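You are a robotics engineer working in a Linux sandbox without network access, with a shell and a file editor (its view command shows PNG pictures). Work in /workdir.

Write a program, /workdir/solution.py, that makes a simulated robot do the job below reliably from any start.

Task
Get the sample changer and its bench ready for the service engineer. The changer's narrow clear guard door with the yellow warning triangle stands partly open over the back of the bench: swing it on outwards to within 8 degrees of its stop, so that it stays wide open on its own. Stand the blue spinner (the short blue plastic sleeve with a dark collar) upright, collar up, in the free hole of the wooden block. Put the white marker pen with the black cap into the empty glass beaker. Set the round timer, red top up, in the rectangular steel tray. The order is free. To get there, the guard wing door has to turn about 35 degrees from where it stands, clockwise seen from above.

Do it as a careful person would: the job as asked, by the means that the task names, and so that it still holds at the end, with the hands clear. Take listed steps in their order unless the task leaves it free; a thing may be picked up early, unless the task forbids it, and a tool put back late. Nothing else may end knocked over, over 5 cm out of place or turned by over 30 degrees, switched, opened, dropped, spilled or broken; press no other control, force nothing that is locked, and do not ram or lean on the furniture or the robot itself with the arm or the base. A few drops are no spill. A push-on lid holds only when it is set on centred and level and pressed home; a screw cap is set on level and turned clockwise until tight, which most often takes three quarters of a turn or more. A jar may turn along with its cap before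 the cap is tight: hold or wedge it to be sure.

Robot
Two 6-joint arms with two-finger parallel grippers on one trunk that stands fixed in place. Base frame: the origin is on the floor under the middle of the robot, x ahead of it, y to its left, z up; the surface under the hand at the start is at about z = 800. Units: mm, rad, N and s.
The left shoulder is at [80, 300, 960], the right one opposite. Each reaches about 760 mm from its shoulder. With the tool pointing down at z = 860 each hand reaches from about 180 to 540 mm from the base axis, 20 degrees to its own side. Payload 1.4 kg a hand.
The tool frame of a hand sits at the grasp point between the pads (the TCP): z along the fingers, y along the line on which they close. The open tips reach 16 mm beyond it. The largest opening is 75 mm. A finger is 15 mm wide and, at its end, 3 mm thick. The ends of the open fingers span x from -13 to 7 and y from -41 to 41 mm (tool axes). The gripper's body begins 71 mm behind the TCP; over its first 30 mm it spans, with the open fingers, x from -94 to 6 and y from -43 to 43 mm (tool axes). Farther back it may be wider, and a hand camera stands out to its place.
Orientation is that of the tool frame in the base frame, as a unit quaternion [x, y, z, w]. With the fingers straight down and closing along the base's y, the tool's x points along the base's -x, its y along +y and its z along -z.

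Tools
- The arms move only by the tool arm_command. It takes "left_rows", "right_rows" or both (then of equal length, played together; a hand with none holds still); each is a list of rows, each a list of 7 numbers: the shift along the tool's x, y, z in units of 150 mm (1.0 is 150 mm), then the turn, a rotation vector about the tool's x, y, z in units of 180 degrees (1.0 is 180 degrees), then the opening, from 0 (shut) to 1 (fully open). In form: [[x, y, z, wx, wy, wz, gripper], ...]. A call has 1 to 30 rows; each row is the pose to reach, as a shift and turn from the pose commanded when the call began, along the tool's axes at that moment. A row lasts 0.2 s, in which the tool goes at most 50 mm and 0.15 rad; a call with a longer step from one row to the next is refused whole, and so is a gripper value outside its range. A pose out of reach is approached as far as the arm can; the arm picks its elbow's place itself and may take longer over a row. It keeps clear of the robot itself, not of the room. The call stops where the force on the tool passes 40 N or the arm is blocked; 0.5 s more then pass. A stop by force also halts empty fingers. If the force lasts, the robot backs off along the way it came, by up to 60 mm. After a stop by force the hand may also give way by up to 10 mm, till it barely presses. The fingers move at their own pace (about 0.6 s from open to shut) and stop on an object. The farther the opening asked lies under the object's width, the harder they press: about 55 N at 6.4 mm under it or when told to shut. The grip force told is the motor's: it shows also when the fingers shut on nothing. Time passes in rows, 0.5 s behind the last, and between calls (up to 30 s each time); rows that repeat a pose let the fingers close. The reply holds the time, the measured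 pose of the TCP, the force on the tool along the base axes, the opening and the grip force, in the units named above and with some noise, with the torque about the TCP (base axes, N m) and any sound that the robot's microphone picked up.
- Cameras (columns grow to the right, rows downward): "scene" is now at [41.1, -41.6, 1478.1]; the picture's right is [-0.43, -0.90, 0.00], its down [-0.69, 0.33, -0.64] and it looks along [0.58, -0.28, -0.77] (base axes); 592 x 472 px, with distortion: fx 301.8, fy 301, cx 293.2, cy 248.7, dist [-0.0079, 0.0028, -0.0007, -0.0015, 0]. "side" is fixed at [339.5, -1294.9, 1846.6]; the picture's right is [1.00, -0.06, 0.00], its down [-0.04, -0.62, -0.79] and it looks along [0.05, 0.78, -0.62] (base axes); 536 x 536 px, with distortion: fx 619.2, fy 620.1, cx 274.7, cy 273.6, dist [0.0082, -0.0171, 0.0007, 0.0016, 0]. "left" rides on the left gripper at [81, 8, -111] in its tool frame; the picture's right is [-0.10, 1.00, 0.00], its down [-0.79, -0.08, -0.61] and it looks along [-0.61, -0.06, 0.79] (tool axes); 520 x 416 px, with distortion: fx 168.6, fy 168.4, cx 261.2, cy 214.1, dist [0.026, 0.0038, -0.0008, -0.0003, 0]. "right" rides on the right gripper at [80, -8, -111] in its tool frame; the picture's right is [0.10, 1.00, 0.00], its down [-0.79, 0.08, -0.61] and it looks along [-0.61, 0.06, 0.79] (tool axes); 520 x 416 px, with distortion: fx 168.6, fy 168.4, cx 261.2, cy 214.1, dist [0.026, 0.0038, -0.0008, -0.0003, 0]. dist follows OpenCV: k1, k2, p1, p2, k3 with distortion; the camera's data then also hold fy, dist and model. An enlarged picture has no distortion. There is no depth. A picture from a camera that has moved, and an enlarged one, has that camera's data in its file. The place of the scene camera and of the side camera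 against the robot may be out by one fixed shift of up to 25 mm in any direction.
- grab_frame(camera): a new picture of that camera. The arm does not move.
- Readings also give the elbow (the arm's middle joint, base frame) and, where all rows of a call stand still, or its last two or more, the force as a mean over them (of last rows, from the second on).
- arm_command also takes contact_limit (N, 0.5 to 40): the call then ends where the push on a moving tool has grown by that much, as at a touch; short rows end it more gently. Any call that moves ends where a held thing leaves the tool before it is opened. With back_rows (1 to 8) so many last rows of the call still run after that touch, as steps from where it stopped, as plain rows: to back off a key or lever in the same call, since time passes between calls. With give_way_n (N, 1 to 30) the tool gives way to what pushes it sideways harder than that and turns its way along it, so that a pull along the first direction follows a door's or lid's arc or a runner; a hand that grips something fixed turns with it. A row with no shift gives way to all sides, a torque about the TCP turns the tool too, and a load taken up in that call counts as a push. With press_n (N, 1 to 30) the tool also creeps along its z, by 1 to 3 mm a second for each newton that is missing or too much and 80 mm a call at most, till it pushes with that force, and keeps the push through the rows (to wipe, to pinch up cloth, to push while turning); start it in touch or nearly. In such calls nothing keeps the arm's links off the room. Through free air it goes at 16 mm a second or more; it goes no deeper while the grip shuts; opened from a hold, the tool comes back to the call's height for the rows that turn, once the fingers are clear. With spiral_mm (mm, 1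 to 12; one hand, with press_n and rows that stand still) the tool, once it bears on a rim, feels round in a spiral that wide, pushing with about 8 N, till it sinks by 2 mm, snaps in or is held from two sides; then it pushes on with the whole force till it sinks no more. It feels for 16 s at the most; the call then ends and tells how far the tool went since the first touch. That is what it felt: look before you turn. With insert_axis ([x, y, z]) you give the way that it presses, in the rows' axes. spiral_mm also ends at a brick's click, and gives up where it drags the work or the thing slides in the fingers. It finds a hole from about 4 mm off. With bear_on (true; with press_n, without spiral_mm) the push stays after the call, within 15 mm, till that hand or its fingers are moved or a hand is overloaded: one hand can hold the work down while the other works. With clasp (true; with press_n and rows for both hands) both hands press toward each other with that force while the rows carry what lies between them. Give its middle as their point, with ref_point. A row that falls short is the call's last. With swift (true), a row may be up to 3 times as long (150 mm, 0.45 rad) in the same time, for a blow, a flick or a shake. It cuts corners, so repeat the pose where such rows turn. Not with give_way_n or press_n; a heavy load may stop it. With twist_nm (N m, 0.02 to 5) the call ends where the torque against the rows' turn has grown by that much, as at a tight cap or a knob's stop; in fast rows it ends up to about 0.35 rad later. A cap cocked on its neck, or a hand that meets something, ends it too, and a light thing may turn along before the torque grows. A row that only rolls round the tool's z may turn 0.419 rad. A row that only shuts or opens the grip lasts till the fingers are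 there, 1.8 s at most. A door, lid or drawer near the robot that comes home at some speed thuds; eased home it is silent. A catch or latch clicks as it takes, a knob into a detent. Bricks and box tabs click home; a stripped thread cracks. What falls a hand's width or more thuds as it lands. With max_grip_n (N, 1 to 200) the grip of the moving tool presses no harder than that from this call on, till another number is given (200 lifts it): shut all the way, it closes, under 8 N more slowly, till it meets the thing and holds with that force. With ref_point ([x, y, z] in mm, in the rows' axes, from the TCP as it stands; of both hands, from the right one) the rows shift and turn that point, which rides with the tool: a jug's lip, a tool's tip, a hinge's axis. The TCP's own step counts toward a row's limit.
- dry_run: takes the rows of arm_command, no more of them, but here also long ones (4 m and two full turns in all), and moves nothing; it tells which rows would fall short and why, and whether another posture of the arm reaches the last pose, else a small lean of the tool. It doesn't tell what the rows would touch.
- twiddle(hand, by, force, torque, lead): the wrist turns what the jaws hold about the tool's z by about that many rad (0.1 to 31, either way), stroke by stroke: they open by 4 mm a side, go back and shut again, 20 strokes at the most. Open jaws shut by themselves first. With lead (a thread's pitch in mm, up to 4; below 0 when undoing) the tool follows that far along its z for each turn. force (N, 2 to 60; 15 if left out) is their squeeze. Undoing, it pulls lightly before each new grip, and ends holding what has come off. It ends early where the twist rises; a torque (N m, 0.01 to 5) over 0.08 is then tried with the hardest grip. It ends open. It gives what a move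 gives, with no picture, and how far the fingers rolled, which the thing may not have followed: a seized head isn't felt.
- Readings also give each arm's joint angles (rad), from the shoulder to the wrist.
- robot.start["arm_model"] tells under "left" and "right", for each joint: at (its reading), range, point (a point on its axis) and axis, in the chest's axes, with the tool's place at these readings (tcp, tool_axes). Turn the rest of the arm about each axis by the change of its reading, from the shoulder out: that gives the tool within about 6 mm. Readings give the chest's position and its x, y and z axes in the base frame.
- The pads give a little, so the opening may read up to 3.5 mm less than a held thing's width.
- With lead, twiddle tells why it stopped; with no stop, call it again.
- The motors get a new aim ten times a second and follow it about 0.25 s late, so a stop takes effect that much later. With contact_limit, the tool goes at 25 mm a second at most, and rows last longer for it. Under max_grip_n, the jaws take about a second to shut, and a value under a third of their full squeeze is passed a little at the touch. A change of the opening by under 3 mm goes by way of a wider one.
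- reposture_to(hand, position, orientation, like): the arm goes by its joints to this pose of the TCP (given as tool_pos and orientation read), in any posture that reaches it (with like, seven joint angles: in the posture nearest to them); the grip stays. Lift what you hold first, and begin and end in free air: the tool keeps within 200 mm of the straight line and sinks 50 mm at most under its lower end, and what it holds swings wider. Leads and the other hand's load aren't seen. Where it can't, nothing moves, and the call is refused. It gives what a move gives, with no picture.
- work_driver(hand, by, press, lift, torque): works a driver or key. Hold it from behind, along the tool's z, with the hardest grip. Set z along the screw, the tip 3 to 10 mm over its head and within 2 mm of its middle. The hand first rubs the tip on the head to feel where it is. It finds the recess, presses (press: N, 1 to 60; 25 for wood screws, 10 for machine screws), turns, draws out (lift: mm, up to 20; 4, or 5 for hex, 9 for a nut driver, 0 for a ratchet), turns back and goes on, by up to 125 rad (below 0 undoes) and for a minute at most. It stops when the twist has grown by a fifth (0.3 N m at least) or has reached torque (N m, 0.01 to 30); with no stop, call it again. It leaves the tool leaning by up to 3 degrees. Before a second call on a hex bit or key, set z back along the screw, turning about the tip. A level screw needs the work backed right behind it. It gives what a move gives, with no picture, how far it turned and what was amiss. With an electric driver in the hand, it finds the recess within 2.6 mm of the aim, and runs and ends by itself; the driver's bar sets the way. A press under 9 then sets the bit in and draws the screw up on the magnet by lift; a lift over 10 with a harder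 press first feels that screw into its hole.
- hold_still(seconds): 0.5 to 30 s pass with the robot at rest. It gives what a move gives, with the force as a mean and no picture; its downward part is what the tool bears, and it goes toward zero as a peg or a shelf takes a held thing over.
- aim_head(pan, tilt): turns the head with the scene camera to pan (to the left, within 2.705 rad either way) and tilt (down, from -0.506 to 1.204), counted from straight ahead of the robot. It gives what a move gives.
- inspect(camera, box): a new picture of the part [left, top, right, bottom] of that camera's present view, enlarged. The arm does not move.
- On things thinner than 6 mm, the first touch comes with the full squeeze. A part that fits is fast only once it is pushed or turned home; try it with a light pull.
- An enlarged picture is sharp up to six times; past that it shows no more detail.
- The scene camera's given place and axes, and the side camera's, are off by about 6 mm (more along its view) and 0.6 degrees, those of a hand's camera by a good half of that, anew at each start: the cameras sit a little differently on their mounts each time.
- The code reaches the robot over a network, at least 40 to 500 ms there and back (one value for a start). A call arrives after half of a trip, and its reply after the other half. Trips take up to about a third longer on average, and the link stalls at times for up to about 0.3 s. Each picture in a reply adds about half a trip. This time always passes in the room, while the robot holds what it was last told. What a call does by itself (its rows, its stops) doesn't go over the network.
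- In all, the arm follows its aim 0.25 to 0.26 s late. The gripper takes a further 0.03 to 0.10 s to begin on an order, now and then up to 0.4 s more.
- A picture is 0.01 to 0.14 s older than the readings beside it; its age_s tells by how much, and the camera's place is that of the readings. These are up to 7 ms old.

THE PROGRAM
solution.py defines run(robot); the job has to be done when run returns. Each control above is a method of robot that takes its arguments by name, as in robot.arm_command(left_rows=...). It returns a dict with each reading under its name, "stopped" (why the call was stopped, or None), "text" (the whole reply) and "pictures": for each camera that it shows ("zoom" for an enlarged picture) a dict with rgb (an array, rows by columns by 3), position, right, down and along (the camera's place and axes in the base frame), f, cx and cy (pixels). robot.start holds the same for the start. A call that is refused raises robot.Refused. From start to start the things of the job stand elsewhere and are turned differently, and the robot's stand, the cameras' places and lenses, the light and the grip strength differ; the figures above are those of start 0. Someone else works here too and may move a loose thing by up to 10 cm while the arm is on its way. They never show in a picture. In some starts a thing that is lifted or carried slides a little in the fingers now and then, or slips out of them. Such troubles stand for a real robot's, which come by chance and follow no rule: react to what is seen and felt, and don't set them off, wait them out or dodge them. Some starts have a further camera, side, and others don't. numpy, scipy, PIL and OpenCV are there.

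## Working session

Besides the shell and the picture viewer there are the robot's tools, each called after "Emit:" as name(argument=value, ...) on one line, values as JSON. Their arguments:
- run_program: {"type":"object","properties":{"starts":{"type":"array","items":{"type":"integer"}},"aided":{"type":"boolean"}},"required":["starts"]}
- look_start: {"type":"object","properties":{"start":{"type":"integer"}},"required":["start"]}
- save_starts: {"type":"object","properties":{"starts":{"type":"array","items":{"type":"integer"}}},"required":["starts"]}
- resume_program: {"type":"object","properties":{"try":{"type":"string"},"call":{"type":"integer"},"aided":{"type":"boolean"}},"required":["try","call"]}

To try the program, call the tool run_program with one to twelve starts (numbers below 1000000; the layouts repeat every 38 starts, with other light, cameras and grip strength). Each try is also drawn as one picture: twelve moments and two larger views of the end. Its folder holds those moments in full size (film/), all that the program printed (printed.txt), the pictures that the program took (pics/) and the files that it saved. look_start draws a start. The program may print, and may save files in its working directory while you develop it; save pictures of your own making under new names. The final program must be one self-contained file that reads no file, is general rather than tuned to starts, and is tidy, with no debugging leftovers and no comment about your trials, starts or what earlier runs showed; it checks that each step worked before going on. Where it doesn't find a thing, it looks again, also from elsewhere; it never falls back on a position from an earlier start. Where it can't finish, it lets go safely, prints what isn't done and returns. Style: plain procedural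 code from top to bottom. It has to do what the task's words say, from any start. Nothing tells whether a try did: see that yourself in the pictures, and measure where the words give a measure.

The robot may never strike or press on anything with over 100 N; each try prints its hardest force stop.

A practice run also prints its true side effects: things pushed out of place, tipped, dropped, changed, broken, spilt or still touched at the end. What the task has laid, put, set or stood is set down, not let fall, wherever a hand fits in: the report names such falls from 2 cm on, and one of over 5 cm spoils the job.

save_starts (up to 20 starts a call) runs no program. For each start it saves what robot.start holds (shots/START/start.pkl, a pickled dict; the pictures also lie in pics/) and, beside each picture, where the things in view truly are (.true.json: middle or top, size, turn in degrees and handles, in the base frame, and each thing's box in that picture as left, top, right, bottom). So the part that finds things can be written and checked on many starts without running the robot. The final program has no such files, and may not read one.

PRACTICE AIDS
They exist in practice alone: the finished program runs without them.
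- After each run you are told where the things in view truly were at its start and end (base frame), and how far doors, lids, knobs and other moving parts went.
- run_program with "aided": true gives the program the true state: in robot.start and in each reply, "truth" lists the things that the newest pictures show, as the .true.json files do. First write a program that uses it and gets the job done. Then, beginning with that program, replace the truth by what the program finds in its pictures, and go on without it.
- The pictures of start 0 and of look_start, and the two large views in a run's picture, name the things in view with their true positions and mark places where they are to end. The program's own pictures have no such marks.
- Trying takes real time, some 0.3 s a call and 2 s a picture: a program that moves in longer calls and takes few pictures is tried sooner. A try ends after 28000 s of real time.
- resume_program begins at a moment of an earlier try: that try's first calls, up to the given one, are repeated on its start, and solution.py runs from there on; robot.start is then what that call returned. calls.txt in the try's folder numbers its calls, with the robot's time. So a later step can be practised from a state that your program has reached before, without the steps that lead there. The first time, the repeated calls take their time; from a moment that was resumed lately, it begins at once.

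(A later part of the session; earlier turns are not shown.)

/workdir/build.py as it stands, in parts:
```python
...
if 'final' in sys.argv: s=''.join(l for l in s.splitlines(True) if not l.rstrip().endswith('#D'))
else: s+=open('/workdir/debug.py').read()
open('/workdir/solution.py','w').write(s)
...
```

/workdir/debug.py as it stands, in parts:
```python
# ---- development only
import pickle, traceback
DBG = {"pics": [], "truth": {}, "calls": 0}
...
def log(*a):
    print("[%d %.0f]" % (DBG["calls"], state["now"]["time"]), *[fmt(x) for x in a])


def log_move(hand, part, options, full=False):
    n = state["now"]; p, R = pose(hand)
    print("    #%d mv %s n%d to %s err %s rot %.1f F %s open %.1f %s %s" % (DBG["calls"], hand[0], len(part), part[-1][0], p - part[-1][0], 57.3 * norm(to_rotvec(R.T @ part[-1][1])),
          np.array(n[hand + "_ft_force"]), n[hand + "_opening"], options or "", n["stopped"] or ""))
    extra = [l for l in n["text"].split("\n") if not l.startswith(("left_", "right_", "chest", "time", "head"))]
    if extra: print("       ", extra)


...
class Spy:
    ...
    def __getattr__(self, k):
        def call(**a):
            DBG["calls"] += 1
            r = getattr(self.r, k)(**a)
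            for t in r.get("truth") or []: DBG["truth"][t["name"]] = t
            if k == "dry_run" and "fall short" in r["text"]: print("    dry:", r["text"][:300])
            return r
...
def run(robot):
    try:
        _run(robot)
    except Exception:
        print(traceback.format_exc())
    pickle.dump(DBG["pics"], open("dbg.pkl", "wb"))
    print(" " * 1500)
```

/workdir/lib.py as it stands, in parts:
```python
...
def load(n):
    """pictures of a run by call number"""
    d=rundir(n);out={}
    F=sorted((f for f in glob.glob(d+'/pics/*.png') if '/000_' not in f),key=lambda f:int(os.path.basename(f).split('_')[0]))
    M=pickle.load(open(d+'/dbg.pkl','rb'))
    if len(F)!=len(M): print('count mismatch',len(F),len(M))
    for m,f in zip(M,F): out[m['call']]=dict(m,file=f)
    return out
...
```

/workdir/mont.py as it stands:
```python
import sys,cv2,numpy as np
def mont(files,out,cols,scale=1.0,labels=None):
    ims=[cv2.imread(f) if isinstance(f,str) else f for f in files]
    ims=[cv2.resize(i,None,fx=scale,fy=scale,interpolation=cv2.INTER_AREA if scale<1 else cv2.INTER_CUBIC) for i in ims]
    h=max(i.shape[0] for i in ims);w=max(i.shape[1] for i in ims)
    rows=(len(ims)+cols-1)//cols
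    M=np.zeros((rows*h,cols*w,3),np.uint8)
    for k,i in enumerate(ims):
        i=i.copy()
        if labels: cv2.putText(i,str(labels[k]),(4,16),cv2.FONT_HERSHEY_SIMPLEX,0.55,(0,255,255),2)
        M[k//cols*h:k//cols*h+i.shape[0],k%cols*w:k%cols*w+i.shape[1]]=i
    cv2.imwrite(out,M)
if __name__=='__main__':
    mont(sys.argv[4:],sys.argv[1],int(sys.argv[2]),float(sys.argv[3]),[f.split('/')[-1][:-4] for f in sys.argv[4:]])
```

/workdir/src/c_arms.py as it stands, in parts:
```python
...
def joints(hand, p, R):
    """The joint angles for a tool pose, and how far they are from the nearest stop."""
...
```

Emit:
run_program(starts=[4,25,15,31,20,9,18,34], aided=true)

```text
start 4: the program ran to its end; ended at 86 s after 73 calls; force stops 0; side effects: none; picture: runs/010_start4/film.png
truly, at the start (base frame, mm): guard wing door middle [761.0, 92.0, 1194.0], turned to 65.0 degrees (shut 0.0, open 100.0); spare spinner middle [313.0, 151.0, 811.0], turned -90.0 degrees; free spinner block hole top [520.0, 60.0, 806.0], turned -90.0 degrees; marker pen middle [270.0, 270.0, 809.0], turned -90.0 degrees; lab beaker middle [360.0, 240.0, 847.0], turned 45.0 degrees; kitchen timer middle [374.0, 32.0, 817.0], turned -16.0 degrees; parts tray middle [352.0, -257.0, 812.0], turned 74.0 degrees; vial cap middle [535.0, -278.0, 861.0], turned -90.0 degrees; sample vial middle [535.0, -278.0, 834.0], turned -90.0 degrees; vial cap middle [535.0, -232.0, 861.0], turned -90.0 degrees; sample vial middle [535.0, -232.0, 834.0], turned -90.0 degrees; vial cap middle [535.0, -186.0, 861.0], turned -90.0 degrees; vial rack middle [560.0, -255.0, 812.0], turned -90.0 degrees; sample vial middle [535.0, -186.0, 834.0], turned -90.0 degrees; vial cap middle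 [585.0, -278.0, 861.0], turned -90.0 degrees; sample vial middle [585.0, -278.0, 834.0], turned -90.0 degrees
truly, at the end (base frame, mm): guard wing door middle [761.0, 92.0, 1194.0], turned to 65.0 degrees (shut 0.0, open 100.0); spare spinner middle [313.0, 151.0, 811.0], turned -90.0 degrees; free spinner block hole top [520.0, 60.0, 806.0], turned -90.0 degrees; marker pen middle [270.0, 270.0, 809.0], turned -90.0 degrees; lab beaker middle [360.0, 240.0, 847.0], turned 45.0 degrees; kitchen timer middle [374.0, 32.0, 817.0], turned -16.0 degrees; parts tray middle [352.0, -257.0, 812.0], turned 74.0 degrees; bare spinner middle [520.0, 105.0, 843.0], turned -30.0 degrees; bare spinner middle [520.0, 150.0, 843.0], turned -49.0 degrees; spinner block middle [520.0, 150.0, 828.0], turned -90.0 degrees; depth gauge middle [530.0, -60.0, 865.0], turned -90.0 degrees; bare spinner middle [520.0, 195.0, 843.0], turned -71.0 degrees; dial middle [374.0, 32.0, 848.0], turned to 0.0 degrees (shut 0.0, open 355.0); bare spinner middle [520.0, 240.0, 843.0], turned -90.0 degrees; water dish middle [730.0, 100.0, 823.0], turned -90.0 degrees; vial cap middle [535.0, -186.0, 861.0], turned -90.0 degrees
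truly, parts that move: guard wing door turns from 0 (shut) to 100 (open) degrees: 65 at the start, 65 to 65 on the way, 65 at the end; rubber mixer cup slides from 0 (shut) to 4 (open) mm: -0 at the start, -0 to -0 on the way, -0 at the end; mixer switch turns from -12 (shut) to 12 (open) degrees: -12 at the start, -12 to -12 on the way, -12 at the end; dial turns from 0 (shut) to 355 (open) degrees: 0 at the start, 0 to 0 on the way, 0 at the end
 #6 mv r n5 to [ 397.3 -303.3  989.5] err [-0.3  0.5 -3.7] rot 0.6 F [-3.4  0.  -3.1] open 74.9  
        ["right joints allow a turn about the tool's z of: [2.094, -2.094]"]
    #7 mv r n6 to [ 319.5 -301.2 1084.1] err [-0.4 -1.1  1.9] rot 0.4 F [1.8 1.1 2.5] open 74.9  
        ["right joints allow a turn about the tool's z of: [2.094, -2.094]"]
    #8 mv r n19 to [  26.6 -557.4 1084.1] err [ 2.6 -0.   0. ] rot 0.8 F [ 0.7  2.3 -3.6] open 74.9  
        ["right joints allow a turn about the tool's z of: [2.094, -2.094]"]
[11 19] row {p [517.6 154.3 800. ] x [  0.1 -57.3   0. ] z [ 0.   0.  57.3] s 0.87}
[20 19] way room 28 lift 0 0
    #22 mv r n25 to [ 468.6 -489.9 1047.8] err [-6.3 -3.5 -2.9] rot 0.9 F [-2.9  0.1 -0.5] open 74.9  
        ["right joints allow a turn about the tool's z of: [2.094, -2.094]"]
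    #23 mv r n22 to [517.8  64.3 986. ] err [ 3.7 -4.3 -1.5] rot 0.4 F [-2.2 -2.2  0.8] open 74.9  
        ["right joints allow a turn about the tool's z of: [2.094, -2.094]"]

start 25: the program ran to its end; ended at 77 s after 73 calls; force stops 0; side effects: none; picture: runs/010_start25/film.png
truly, at the start (base frame, mm): guard wing door middle [811.0, -158.0, 1194.0], turned to 65.0 degrees (shut 0.0, open 100.0); spare spinner middle [363.0, -99.0, 811.0], turned -90.0 degrees; free spinner block hole top [570.0, -190.0, 806.0], turned -90.0 degrees; marker pen middle [320.0, 20.0, 809.0], turned -90.0 degrees; lab beaker middle [445.0, 63.0, 847.0], turned -43.0 degrees; kitchen timer middle [294.0, -180.0, 817.0], turned -162.0 degrees; parts tray middle [406.0, -542.0, 812.0], turned 89.0 degrees; dial middle [294.0, -180.0, 848.0], turned to 0.0 degrees (shut 0.0, open 355.0); filled red-capped tube middle [555.0, 276.0, 895.0], turned -90.0 degrees; filled blue-capped tube middle [555.0, 244.0, 895.0], turned -90.0 degrees; filled green-capped tube middle [555.0, 212.0, 895.0], turned -90.0 degrees; depth gauge middle [580.0, -310.0, 865.0], turned -90.0 degrees; tube cap middle [555.0, 276.0, 982.0], turned -90.0 degrees; tube cap middle [555.0, 244.0, 982.0], turned -90.0 degrees; filled yellow-capped tube middle [555.0, 180.0, 895.0], turned -90.0 degrees; tube cap middle [555.0, 212.0, 982.0], turned -90.0 degrees
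truly, at the end (base frame, mm): guard wing door middle [811.0, -158.0, 1194.0], turned to 65.0 degrees (shut 0.0, open 100.0); spare spinner middle [363.0, -99.0, 811.0], turned -90.0 degrees; free spinner block hole top [570.0, -190.0, 806.0], turned -90.0 degrees; marker pen middle [320.0, 20.0, 809.0], turned -90.0 degrees; lab beaker middle [445.0, 63.0, 847.0], turned -43.0 degrees; kitchen timer middle [294.0, -180.0, 817.0], turned -162.0 degrees; parts tray middle [406.0, -542.0, 812.0], turned 89.0 degrees; bare spinner middle [570.0, -145.0, 843.0], turned -30.0 degrees; bare spinner middle [570.0, -100.0, 843.0], turned -49.0 degrees; depth gauge middle [580.0, -310.0, 865.0], turned -90.0 degrees; spinner block middle [570.0, -100.0, 828.0], turned -90.0 degrees; bare spinner middle [570.0, -55.0, 843.0], turned -71.0 degrees; bare spinner middle [570.0, -10.0, 843.0], turned -90.0 degrees; vial cap middle [585.0, -436.0, 861.0], turned -90.0 degrees; water dish middle [780.0, -150.0, 823.0], turned -90.0 degrees; vial cap middle [635.0, -436.0, 861.0], turned -90.0 degrees
truly, parts that move: guard wing door turns from 0 (shut) to 100 (open) degrees: 65 at the start, 65 to 65 on the way, 65 at the end; dial turns from 0 (shut) to 355 (open) degrees: 0 at the start, 0 to 0 on the way, 0 at the end
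6 mv r n5 to [ 398.  -297.3  989.3] err [ 0.2  1.3 -1.4] rot 0.4 F [-3.2 -1.3 -2.1] open 75.0  
        ["right joints allow a turn about the tool's z of: [2.094, -2.094]"]
    #7 mv r n6 to [ 319.5 -297.9 1084.1] err [-1.2 -1.8  2. ] rot 0.1 F [1.5 0.8 2.1] open 75.0  
        ["right joints allow a turn about the tool's z of: [2.269, -2.094]"]
    #8 mv r n19 to [  26.6 -557.4 1084.1] err [-0.1  0.7 -1. ] rot 0.7 F [ 0.9  0.8 -0.9] open 75.0  
        ["right joints allow a turn about the tool's z of: [2.094, -2.094]"]
[11 18] row {p [ 565.5 -102.8  800. ] x [ -0.2 -57.3   0. ] z [-0.   0.  57.3] s 0.85}
[20 18] way room 28 lift 0 0
    #22 mv r n25 to [ 514.6 -412.8 1015.2] err [-1.6 -0.3  3.1] rot 0.9 F [-1.7  0.7  0.7] open 75.0  
        ["right joints allow a turn about the tool's z of: [2.269, -1.745]"]
    #23 mv r n8 to [ 565.1 -192.8  986. ] err [-0.5  0.6  2.5] rot 0.2 F [1.6 0.  1.5] open 75.0  
        ["right joints allow a turn about the tool's z of: [2.443, -1.745]"]

start 15: the program ran to its end; ended at 68 s after 73 calls; force stops 0; side effects: none; picture: runs/010_start15/film.png
truly, at the start (base frame, mm): guard wing door middle [811.0, -108.0, 1194.0], turned to 65.0 degrees (shut 0.0, open 100.0); spare spinner middle [363.0, -49.0, 811.0], turned -90.0 degrees; free spinner block hole top [570.0, -140.0, 806.0], turned -90.0 degrees; marker pen middle [320.0, 70.0, 809.0], turned -90.0 degrees; lab beaker middle [409.0, 53.0, 847.0], turned 59.0 degrees; kitchen timer middle [409.0, -190.0, 817.0], turned 31.0 degrees; parts tray middle [358.0, -435.0, 812.0], turned -149.0 degrees; dial middle [409.0, -190.0, 848.0], turned to 0.0 degrees (shut 0.0, open 355.0); filled blue-capped tube middle [555.0, 294.0, 895.0],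 turned -90.0 degrees; filled red-capped tube middle [555.0, 326.0, 895.0], turned -90.0 degrees; filled green-capped tube middle [555.0, 262.0, 895.0], turned -90.0 degrees; filled yellow-capped tube middle [555.0, 230.0, 895.0], turned -90.0 degrees; tube rack middle [555.0, 230.0, 835.0], turned -90.0 degrees; tube cap middle [555.0, 294.0, 982.0], turned -90.0 degrees; empty white-capped tube middle [555.0, 198.0, 895.0], turned -90.0 degrees; tube cap middle [555.0, 262.0, 982.0], turned -90.0 degrees
truly, at the end (base frame, mm): guard wing door middle [811.0, -108.0, 1194.0], turned to 65.0 degrees (shut 0.0, open 100.0); spare spinner middle [363.0, -49.0, 811.0], turned -90.0 degrees; free spinner block hole top [570.0, -140.0, 806.0], turned -90.0 degrees; marker pen middle [320.0, 70.0, 809.0], turned -90.0 degrees; lab beaker middle [409.0, 53.0, 847.0], turned 59.0 degrees; kitchen timer middle [409.0, -190.0, 817.0], turned 31.0 degrees; parts tray middle [358.0, -435.0, 812.0], turned -149.0 degrees; bare spinner middle [570.0, -95.0, 843.0], turned -30.0 degrees; bare spinner middle [570.0, -50.0, 843.0], turned -49.0 degrees; depth gauge middle [580.0, -260.0, 865.0], turned -90.0 degrees; spinner block middle [570.0, -50.0, 828.0], turned -90.0 degrees; bare spinner middle [570.0, -5.0, 843.0], turned -71.0 degrees; dial middle [409.0, -190.0, 848.0], turned to 0.0 degrees (shut 0.0, open 355.0); bare spinner middle [570.0, 40.0, 843.0], turned -90.0 degrees; water dish middle [780.0, -100.0, 823.0], turned -90.0 degrees; vial cap middle [585.0, -386.0, 861.0], turned -90.0 degrees
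truly, parts that move: guard wing door turns from 0 (shut) to 100 (open) degrees: 65 at the start, 65 to 65 on the way, 65 at the end; dial turns from 0 (shut) to 355 (open) degrees: 0 at the start, 0 to 0 on the way, 0 at the end
  #6 mv r n5 to [ 397.8 -303.1  989.4] err [-2.   0.4 -6. ] rot 0.9 F [-4.9 -0.1 -3.7] open 75.0  
        ["right joints allow a turn about the tool's z of: [2.094, -2.094]"]
    #7 mv r n7 to [ 319.5 -301.1 1084.1] err [ 0.2 -0.2  4.8] rot 0.7 F [1.8 0.5 1.1] open 75.0  
        ["right joints allow a turn about the tool's z of: [2.094, -2.094]"]
    #8 mv r n19 to [  26.6 -557.4 1084.1] err [ 2.   0.5 -0.1] rot 0.4 F [ 1.7  2.  -1.8] open 75.0  
        ["right joints allow a turn about the tool's z of: [2.094, -2.094]"]
[11 18] row {p [575.6 -50.5 800. ] x [ -0.1 -57.3   0. ] z [ 0.   0.  57.3] s 0.84}
[20 18] way room 28 lift 0 0
    #22 mv r n25 to [ 509.7 -438.2 1024.4] err [-5.5 -3.4 -2. ] rot 1.5 F [-4.9  1.2 -1. ] open 75.0  
        ["right joints allow a turn about the tool's z of: [2.269, -1.92]"]
    #23 mv r n11 to [ 575.5 -140.5  986. ] err [-0.5 -1.6  2.8] rot 0.5 F [2.1 0.8 0.3] open 75.0  
        ["right joints allow a turn about the tool's z of: [2.269, -1.745]"]

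start 31: the program ran to its end; ended at 75 s after 73 calls; force stops 0; side effects: none; picture: runs/010_start31/film.png
truly, at the start (base frame, mm): guard wing door middle [761.0, -8.0, 1194.0], turned to 65.0 degrees (shut 0.0, open 100.0); spare spinner middle [313.0, 51.0, 811.0], turned -90.0 degrees; free spinner block hole top [520.0, -40.0, 806.0], turned -90.0 degrees; marker pen middle [270.0, 170.0, 809.0], turned -90.0 degrees; lab beaker middle [358.0, 143.0, 847.0], turned 8.0 degrees; kitchen timer middle [226.0, -182.0, 817.0], turned -166.0 degrees; parts tray middle [349.0, -407.0, 812.0], turned -102.0 degrees; filled yellow-capped tube middle [505.0, 330.0, 895.0], turned -90.0 degrees; empty blue-capped tube middle [505.0, 266.0, 895.0], turned -90.0 degrees; tube rack middle [505.0, 330.0, 835.0], turned -90.0 degrees; filled green-capped tube middle [505.0, 362.0, 895.0], turned -90.0 degrees; vial cap middle [535.0, -286.0, 861.0], turned -90.0 degrees; vial cap middle [535.0, -332.0, 861.0], turned -90.0 degrees; filled blue-capped tube middle [505.0, 394.0, 895.0], turned -90.0 degrees; sample vial middle [535.0, -286.0, 834.0], turned -90.0 degrees; sample vial middle [535.0, -332.0, 834.0], turned -90.0 degrees
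truly, at the end (base frame, mm): guard wing door middle [761.0, -8.0, 1194.0], turned to 65.0 degrees (shut 0.0, open 100.0); spare spinner middle [313.0, 51.0, 811.0], turned -90.0 degrees; free spinner block hole top [520.0, -40.0, 806.0], turned -90.0 degrees; marker pen middle [270.0, 170.0, 809.0], turned -90.0 degrees; lab beaker middle [358.0, 143.0, 847.0], turned 8.0 degrees; kitchen timer middle [226.0, -182.0, 817.0], turned -166.0 degrees; parts tray middle [349.0, -407.0, 812.0], turned -102.0 degrees; bare spinner middle [520.0, 5.0, 843.0], turned -30.0 degrees; bare spinner middle [520.0, 50.0, 843.0], turned -49.0 degrees; depth gauge middle [530.0, -160.0, 865.0], turned -90.0 degrees; spinner block middle [520.0, 50.0, 828.0], turned -90.0 degrees; bare spinner middle [520.0, 95.0, 843.0], turned -71.0 degrees; bare spinner middle [520.0, 140.0, 843.0], turned -90.0 degrees; vial cap middle [535.0, -286.0, 861.0], turned -90.0 degrees; vial cap middle [585.0, -286.0, 861.0], turned -90.0 degrees; water dish middle [730.0, 0.0, 823.0], turned -90.0 degrees
truly, parts that move: guard wing door turns from 0 (shut) to 100 (open) degrees: 65 at the start, 65 to 65 on the way, 65 at the end; dial turns from 0 (shut) to 355 (open) degrees: 0 at the start, 0 to 0 on the way, 0 at the end
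   #6 mv r n5 to [ 397.4 -302.1  989.1] err [-1.1  0.  -5.6] rot 0.8 F [-3.6  0.6 -3.6] open 75.0  
        ["right joints allow a turn about the tool's z of: [2.094, -2.094]"]
    #7 mv r n7 to [ 319.5 -300.7 1084.1] err [ 0.1 -0.1  4. ] rot 0.5 F [2.3 1.3 4.4] open 75.0  
        ["right joints allow a turn about the tool's z of: [2.094, -2.094]"]
    #8 mv r n19 to [  26.6 -557.4 1084.1] err [-0.4  1.5 -0.8] rot 0.3 F [ 1.1 -2.7  2.9] open 75.0  
        ["right joints allow a turn about the tool's z of: [2.094, -2.094]"]
[11 18] row {p [512.3  44.8 800. ] x [ -0.5 -57.3   0. ] z [ 0.   0.  57.3] s 0.84}
[20 18] way room 28 lift 0 0
    #22 mv r n25 to [ 494.4 -406.4 1024. ] err [-1.6 -1.9  6.2] rot 0.7 F [ 1.8 -1.2  2.6] open 75.0  
        ["right joints allow a turn about the tool's z of: [2.094, -1.92]"]
    #23 mv r n13 to [511.5 -45.2 986. ] err [-0.9 -0.7  1.1] rot 0.2 F [-1.3 -0.7  1. ] open 75.0  
        ["right joints allow a turn about the tool's z of: [2.094, -1.92]"]

start 20: the program ran to its end; ended at 75 s after 73 calls; force stops 0; side effects: none; picture: runs/010_start20/film.png
truly, at the start (base frame, mm): guard wing door middle [761.0, 92.0, 1194.0], turned to 65.0 degrees (shut 0.0, open 100.0); spare spinner middle [313.0, 151.0, 811.0], turned -90.0 degrees; free spinner block hole top [520.0, 60.0, 806.0], turned -90.0 degrees; marker pen middle [270.0, 270.0, 809.0], turned -90.0 degrees; lab beaker middle [393.0, 295.0, 847.0], turned 139.0 degrees; kitchen timer middle [378.0, 75.0, 817.0], turned -31.0 degrees; parts tray middle [341.0, -100.0, 812.0], turned 86.0 degrees; vial cap middle [535.0, -278.0, 861.0], turned -90.0 degrees; sample vial middle [535.0, -278.0, 834.0], turned -90.0 degrees; vial cap middle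 [535.0, -232.0, 861.0], turned -90.0 degrees; sample vial middle [535.0, -232.0, 834.0], turned -90.0 degrees; vial cap middle [535.0, -186.0, 861.0], turned -90.0 degrees; vial rack middle [560.0, -255.0, 812.0], turned -90.0 degrees; sample vial middle [535.0, -186.0, 834.0], turned -90.0 degrees; vial cap middle [585.0, -278.0, 861.0], turned -90.0 degrees; sample vial middle [585.0, -278.0, 834.0], turned -90.0 degrees
truly, at the end (base frame, mm): guard wing door middle [761.0, 92.0, 1194.0], turned to 65.0 degrees (shut 0.0, open 100.0); spare spinner middle [313.0, 151.0, 811.0], turned -90.0 degrees; free spinner block hole top [520.0, 60.0, 806.0], turned -90.0 degrees; marker pen middle [270.0, 270.0, 809.0], turned -90.0 degrees; lab beaker middle [393.0, 295.0, 847.0], turned 139.0 degrees; kitchen timer middle [378.0, 75.0, 817.0], turned -31.0 degrees; parts tray middle [341.0, -100.0, 812.0], turned 86.0 degrees; bare spinner middle [520.0, 105.0, 843.0], turned -30.0 degrees; bare spinner middle [520.0, 150.0, 843.0], turned -49.0 degrees; depth gauge middle [530.0, -60.0, 865.0], turned -90.0 degrees; spinner block middle [520.0, 150.0, 828.0], turned -90.0 degrees; dial middle [378.0, 75.0, 848.0], turned to 0.0 degrees (shut 0.0, open 355.0); bare spinner middle [520.0, 195.0, 843.0], turned -71.0 degrees; bare spinner middle [520.0, 240.0, 843.0], turned -90.0 degrees; vial cap middle [535.0, -186.0, 861.0], turned -90.0 degrees; vial cap middle [585.0, -186.0, 861.0], turned -90.0 degrees
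truly, parts that move: guard wing door turns from 0 (shut) to 100 (open) degrees: 65 at the start, 65 to 65 on the way, 65 at the end; rubber mixer cup slides from 0 (shut) to 4 (open) mm: -0 at the start, -0 to -0 on the way, -0 at the end; mixer switch turns from -12 (shut) to 12 (open) degrees: -12 at the start, -12 to -12 on the way, -12 at the end; dial turns from 0 (shut) to 355 (open) degrees: 0 at the start, 0 to 0 on the way, 0 at the end
    #6 mv r n5 to [ 396.8 -299.   989. ] err [-1.5 -0.4 -4.5] rot 0.8 F [-3.1  1.1 -3.6] open 75.0  
        ["right joints allow a turn about the tool's z of: [2.094, -2.094]"]
    #7 mv r n7 to [ 319.5 -298.8 1084.1] err [ 0.4 -0.1  4.9] rot 0.6 F [1.7 0.3 2.7] open 75.0  
        ["right joints allow a turn about the tool's z of: [2.094, -2.094]"]
    #8 mv r n19 to [  26.6 -557.4 1084.1] err [-1.5  1.7 -5. ] rot 0.6 F [ 1.4  3.1 -4.9] open 75.0  
        ["right joints allow a turn about the tool's z of: [2.094, -2.094]"]
[11 18] row {p [512.6 145.1 800. ] x [  0.1 -57.3   0. ] z [ 0.   0.  57.3] s 0.85}
[20 18] way room 28 lift 0 0
    #22 mv r n25 to [ 469.4 -482.5 1042.5] err [-2.5 -0.9 -1.4] rot 0.5 F [-5.8  2.3 -4.5] open 75.0  
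        ["right joints allow a turn about the tool's z of: [2.094, -2.094]"]
    #23 mv r n21 to [512.7  55.1 986. ] err [ 4.6 -5.4  2.5] rot 0.6 F [2.8 2.9 1.2] open 75.0  
        ["right joints allow a turn about the tool's z of: [2.094, -2.094]"]

start 9: the program ran to its end; ended at 87 s after 73 calls; force stops 0; side effects: none; picture: runs/010_start9/film.png
truly, at the start (base frame, mm): guard wing door middle [761.0, -108.0, 1194.0], turned to 65.0 degrees (shut 0.0, open 100.0); spare spinner middle [313.0, -49.0, 811.0], turned -90.0 degrees; free spinner block hole top [520.0, -140.0, 806.0], turned -90.0 degrees; marker pen middle [270.0, 70.0, 809.0], turned -90.0 degrees; lab beaker middle [401.0, 185.0, 847.0], turned 160.0 degrees; kitchen timer middle [384.0, -171.0, 817.0], turned -69.0 degrees; parts tray middle [321.0, -365.0, 812.0], turned -46.0 degrees; filled blue-capped tube middle [505.0, 294.0, 895.0], turned -90.0 degrees; filled red-capped tube middle [505.0, 326.0, 895.0], turned -90.0 degrees; filled green-capped tube middle [505.0, 262.0, 895.0], turned -90.0 degrees; filled yellow-capped tube middle [505.0, 230.0, 895.0], turned -90.0 degrees; tube rack middle [505.0, 230.0, 835.0], turned -90.0 degrees; dial middle [384.0, -171.0, 848.0], turned to 0.0 degrees (shut 0.0, open 355.0); depth gauge middle [530.0, -260.0, 865.0], turned -90.0 degrees; tube cap middle [505.0, 294.0, 982.0], turned -90.0 degrees; empty white-capped tube middle [505.0, 198.0, 895.0], turned -90.0 degrees
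truly, at the end (base frame, mm): guard wing door middle [761.0, -108.0, 1194.0], turned to 65.0 degrees (shut 0.0, open 100.0); spare spinner middle [313.0, -49.0, 811.0], turned -90.0 degrees; free spinner block hole top [520.0, -140.0, 806.0], turned -90.0 degrees; marker pen middle [270.0, 70.0, 809.0], turned -90.0 degrees; lab beaker middle [401.0, 185.0, 847.0], turned 160.0 degrees; kitchen timer middle [384.0, -171.0, 817.0], turned -69.0 degrees; parts tray middle [321.0, -365.0, 812.0], turned -46.0 degrees; bare spinner middle [520.0, -95.0, 843.0], turned -30.0 degrees; bare spinner middle [520.0, -50.0, 843.0], turned -49.0 degrees; spinner block middle [520.0, -50.0, 828.0], turned -90.0 degrees; depth gauge middle [530.0, -260.0, 865.0], turned -90.0 degrees; bare spinner middle [520.0, -5.0, 843.0], turned -71.0 degrees; dial middle [384.0, -171.0, 848.0], turned to 0.0 degrees (shut 0.0, open 355.0); bare spinner middle [520.0, 40.0, 843.0], turned -90.0 degrees; water dish middle [730.0, -100.0, 823.0], turned -90.0 degrees; vial cap middle [535.0, -386.0, 861.0], turned -90.0 degrees
truly, parts that move: guard wing door turns from 0 (shut) to 100 (open) degrees: 65 at the start, 65 to 65 on the way, 65 at the end; dial turns from 0 (shut) to 355 (open) degrees: 0 at the start, 0 to 0 on the way, 0 at the end
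   #6 mv r n5 to [ 397.2 -302.5  989.3] err [-2.1  0.4 -4. ] rot 0.5 F [-2.4 -0.5 -2.6] open 75.0  
        ["right joints allow a turn about the tool's z of: [2.094, -2.094]"]
    #7 mv r n6 to [ 319.5 -300.5 1084.1] err [ 1.6 -1.8  3.2] rot 0.6 F [1.1 0.9 3.5] open 75.0  
        ["right joints allow a turn about the tool's z of: [2.094, -2.094]"]
    #8 mv r n19 to [  26.6 -557.4 1084.1] err [ 1.8  1.9 -3.4] rot 0.7 F [ 0.5 -0.2  0.6] open 75.0  
        ["right joints allow a turn about the tool's z of: [2.094, -2.094]"]
[11 20] row {p [524.5 -49.8 800. ] x [ -0.2 -57.3   0. ] z [-0.   0.  57.3] s 0.86}
[20 20] way room 28 lift 0 0
    #22 mv r n25 to [ 504.1 -367.8 1010.5] err [-3.3 -4.3  1.9] rot 0.6 F [-4.6  0.7 -0.9] open 75.0  
        ["right joints allow a turn about the tool's z of: [2.269, -1.92]"]
    #23 mv r n8 to [ 524.1 -139.8  986. ] err [0.4 0.2 4.4] rot 0.5 F [-0.3  0.2  2.3] open 75.0  
        ["right joints allow a turn about the tool's z of: [2.269, -1.745]"]

start 18: the program ran to its end; ended at 96 s after 73 calls; force stops 0; side effects: none; picture: runs/010_start18/film.png
truly, at the start (base frame, mm): guard wing door middle [761.0, -108.0, 1194.0], turned to 65.0 degrees (shut 0.0, open 100.0); spare spinner middle [313.0, -49.0, 811.0], turned -90.0 degrees; free spinner block hole top [520.0, -140.0, 806.0], turned -90.0 degrees; marker pen middle [270.0, 70.0, 809.0], turned -90.0 degrees; lab beaker middle [390.0, 218.0, 847.0], turned -7.0 degrees; kitchen timer middle [221.0, -164.0, 817.0], turned -76.0 degrees; parts tray middle [298.0, -459.0, 812.0], turned -81.0 degrees; depth gauge middle [530.0, -260.0, 865.0], turned -90.0 degrees; vial cap middle [535.0, -386.0, 861.0], turned -90.0 degrees; sample vial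 middle [535.0, -386.0, 834.0], turned -90.0 degrees; vial cap middle [535.0, -432.0, 861.0], turned -90.0 degrees; sample vial middle [535.0, -432.0, 834.0], turned -90.0 degrees; filled blue-capped tube middle [505.0, 294.0, 895.0], turned -90.0 degrees; filled red-capped tube middle [505.0, 326.0, 895.0], turned -90.0 degrees; filled green-capped tube middle [505.0, 262.0, 895.0], turned -90.0 degrees; vial cap middle [585.0, -386.0, 861.0], turned -90.0 degrees
truly, at the end (base frame, mm): guard wing door middle [761.0, -108.0, 1194.0], turned to 65.0 degrees (shut 0.0, open 100.0); spare spinner middle [313.0, -49.0, 811.0], turned -90.0 degrees; free spinner block hole top [520.0, -140.0, 806.0], turned -90.0 degrees; marker pen middle [270.0, 70.0, 809.0], turned -90.0 degrees; lab beaker middle [390.0, 218.0, 847.0], turned -7.0 degrees; kitchen timer middle [221.0, -164.0, 817.0], turned -76.0 degrees; parts tray middle [298.0, -459.0, 812.0], turned -81.0 degrees; bare spinner middle [520.0, -95.0, 843.0], turned -30.0 degrees; bare spinner middle [520.0, -50.0, 843.0], turned -49.0 degrees; depth gauge middle [530.0, -260.0, 865.0], turned -90.0 degrees; spinner block middle [520.0, -50.0, 828.0], turned -90.0 degrees; bare spinner middle [520.0, -5.0, 843.0], turned -71.0 degrees; bare spinner middle [520.0, 40.0, 843.0], turned -90.0 degrees; water dish middle [730.0, -100.0, 823.0], turned -90.0 degrees; vial cap middle [535.0, -386.0, 861.0], turned -90.0 degrees; vial cap middle [585.0, -386.0, 861.0], turned -90.0 degrees
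truly, parts that move: guard wing door turns from 0 (shut) to 100 (open) degrees: 65 at the start, 65 to 65 on the way, 65 at the end; dial turns from 0 (shut) to 355 (open) degrees: 0 at the start, 0 to 0 on the way, 0 at the end
#6 mv r n5 to [ 396.  -299.6  988.7] err [ 0.6  0.4 -4.4] rot 0.8 F [-2.9 -0.2 -3. ] open 75.0  
        ["right joints allow a turn about the tool's z of: [2.094, -2.094]"]
    #7 mv r n7 to [ 319.5 -300.2 1084.1] err [-2.  -0.7  3.7] rot 0.5 F [-0.3  0.  -0.3] open 75.0  
        ["right joints allow a turn about the tool's z of: [2.269, -2.094]"]
    #8 mv r n19 to [  26.6 -557.4 1084.1] err [ 1.4  3.7 -2. ] rot 0.2 F [-0.4 -1.1  1.8] open 75.0  
        ["right joints allow a turn about the tool's z of: [2.094, -2.094]"]
[11 20] row {p [533.  -58.6 800. ] x [  0.5 -57.3   0. ] z [-0.   0.  57.3] s 0.86}
[20 20] way room 28 lift 0 0
    #22 mv r n25 to [ 507.3 -376.2 1012.1] err [-2.6 -5.7  5.4] rot 0.7 F [-1.  0.  2.] open 75.0  
        ["right joints allow a turn about the tool's z of: [2.269, -1.92]"]
    #23 mv r n8 to [ 533.7 -148.6  986. ] err [-1.1  2.3  1.1] rot 0.2 F [ 1.8 -0.2  1.5] open 75.0  
        ["right joints allow a turn about the tool's z of: [2.269, -1.745]"]

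start 34: the program ran to its end; ended at 71 s after 73 calls; force stops 0; side effects: none; picture: runs/010_start34/film.png
truly, at the start (base frame, mm): guard wing door middle [761.0, -108.0, 1194.0], turned to 65.0 degrees (shut 0.0, open 100.0); spare spinner middle [313.0, -49.0, 811.0], turned -90.0 degrees; free spinner block hole top [520.0, -140.0, 806.0], turned -90.0 degrees; marker pen middle [270.0, 70.0, 809.0], turned -90.0 degrees; lab beaker middle [416.0, -36.0, 847.0], turned -173.0 degrees; kitchen timer middle [372.0, -210.0, 817.0], turned 57.0 degrees; parts tray middle [373.0, -452.0, 812.0], turned -92.0 degrees; dial middle [372.0, -210.0, 848.0], turned to 0.0 degrees (shut 0.0, open 355.0); filled blue-capped tube middle [505.0, 294.0, 895.0], turned -90.0 degrees; filled red-capped tube middle [505.0, 326.0, 895.0], turned -90.0 degrees; filled green-capped tube middle [505.0, 262.0, 895.0], turned -90.0 degrees; filled yellow-capped tube middle [505.0, 230.0, 895.0], turned -90.0 degrees; tube rack middle [505.0, 230.0, 835.0], turned -90.0 degrees; depth gauge middle [530.0, -260.0, 865.0], turned -90.0 degrees; tube cap middle [505.0, 294.0, 982.0], turned -90.0 degrees; tube cap middle [505.0, 262.0, 982.0], turned -90.0 degrees
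truly, at the end (base frame, mm): guard wing door middle [761.0, -108.0, 1194.0], turned to 65.0 degrees (shut 0.0, open 100.0); spare spinner middle [313.0, -49.0, 811.0], turned -90.0 degrees; free spinner block hole top [520.0, -140.0, 806.0], turned -90.0 degrees; marker pen middle [270.0, 70.0, 809.0], turned -90.0 degrees; lab beaker middle [416.0, -36.0, 847.0], turned -173.0 degrees; kitchen timer middle [372.0, -210.0, 817.0], turned 57.0 degrees; parts tray middle [373.0, -452.0, 812.0], turned -92.0 degrees; bare spinner middle [520.0, -95.0, 843.0], turned -30.0 degrees; bare spinner middle [520.0, -50.0, 843.0], turned -49.0 degrees; spinner block middle [520.0, -50.0, 828.0], turned -90.0 degrees; depth gauge middle [530.0, -260.0, 865.0], turned -90.0 degrees; bare spinner middle [520.0, -5.0, 843.0], turned -71.0 degrees; dial middle [372.0, -210.0, 848.0], turned to 0.0 degrees (shut 0.0, open 355.0); bare spinner middle [520.0, 40.0, 843.0], turned -90.0 degrees; water dish middle [730.0, -100.0, 823.0], turned -90.0 degrees; vial cap middle [535.0, -386.0, 861.0], turned -90.0 degrees
truly, parts that move: guard wing door turns from 0 (shut) to 100 (open) degrees: 65 at the start, 65 to 65 on the way, 65 at the end; dial turns from 0 (shut) to 355 (open) degrees: 0 at the start, 0 to 0 on the way, 0 at the end
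#6 mv r n5 to [ 397.9 -301.7  989.5] err [-1.1  0.  -3.6] rot 0.8 F [-4.8 -0.8 -4.4] open 75.1  
        ["right joints allow a turn about the tool's z of: [2.094, -2.094]"]
    #7 mv r n7 to [ 319.5 -300.1 1084.1] err [ 0.8 -1.2  3.5] rot 0.6 F [1.8 0.3 3.8] open 75.1  
        ["right joints allow a turn about the tool's z of: [2.269, -2.094]"]
    #8 mv r n19 to [  26.6 -557.4 1084.1] err [-2.  -1.1  0. ] rot 0.4 F [ 1.1  0.6 -0.6] open 75.1  
        ["right joints allow a turn about the tool's z of: [2.269, -2.094]"]
[11 18] row {p [525.4 -48.7 800. ] x [ -0.3 -57.3  -0. ] z [ 0.  -0.  57.3] s 0.76}
[20 18] way room 28 lift 0 0
    #22 mv r n25 to [ 498.1 -388.2 1013.9] err [-0.3  1.7  3.4] rot 1.2 F [-3.1  0.6 -0.6] open 75.1  
        ["right joints allow a turn about the tool's z of: [2.269, -1.92]"]
    #23 mv r n9 to [ 525.  -138.7  986. ] err [-1.  -0.5 -2.5] rot 0.4 F [-0.7  0.   1.4] open 75.1  
        ["right joints allow a turn about the tool's z of: [2.269, -1.745]"]
```

```bash
cd /workdir; python3 - <<'E'
s=open('debug.py').read()
s=s.replace('import pickle, traceback','import pickle, traceback, builtins\nLINES = []\n\n\ndef note(*a):\n    LINES.append(" ".join(str(x) for x in a))\n\n\ndef print(*a):\n    note("!!", *a); builtins.print(*[str(x)[-600:] if "Traceback" in str(x) else str(x)[:110] for x in a])\n\n')
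s=s.replace('    print("[%d','    note("[%d').replace('    print("    #%d','    note("    #%d').replace('if extra: print(','if extra: note(').replace('print("    dry:"','note("    dry:"')
s=s.replace('''("left_", "right_", "chest", "time", "head"))]''','''("left_", "right_", "chest", "time", "head")) and "joints allow" not in l]''')
s=s.replace('''    print(" " * 1500)''','''    open("log.txt", "w").write("\\n".join(LINES) + "\\n"); LINES.clear()''')
open('debug.py','w').write(s)
E
cat > t16.py <<'E'
from lib import *
import matplotlib; matplotlib.use('Agg'); import matplotlib.pyplot as plt
fig,ax=plt.subplots(4,5,figsize=(18,11))
for r,i in enumerate((4,25,9,20)):
    A=pickle.load(open(f'runs/010_start{i}/arm.pkl','rb'))
    c=A[0][1]+np.cumsum([a[0] for a in A],0);R0=A[0][2]
    qc=np.array([joints('right',p,R0)[0] for p in c]);qm=np.array([joints('right',a[1],a[2])[0] for a in A])
    pm=np.array([a[1] for a in A])
    for k in range(3): ax[r,0].plot(c[1:,k]-c[1,k],'C%d:'%k);ax[r,0].plot(pm[1:,k]-pm[1,k],'C%d'%k)
    for j in range(4): ax[r,j+1].plot(np.degrees(qc[:,j]-qc[0,j]),np.degrees(qm[:,j]-qm[0,j]),'.-',lw=.5);ax[r,j+1].grid()
    ax[r,0].grid()
plt.tight_layout();plt.savefig('v/m.png',dpi=75)
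E
python3 t16.py
```

```text
Traceback (most recent call last):
  File "/workdir/t16.py", line 2, in <module>
    import matplotlib; matplotlib.use('Agg'); import matplotlib.pyplot as plt
    ^^^^^^^^^^^^^^^^^
ModuleNotFoundError: No module named 'matplotlib'
```

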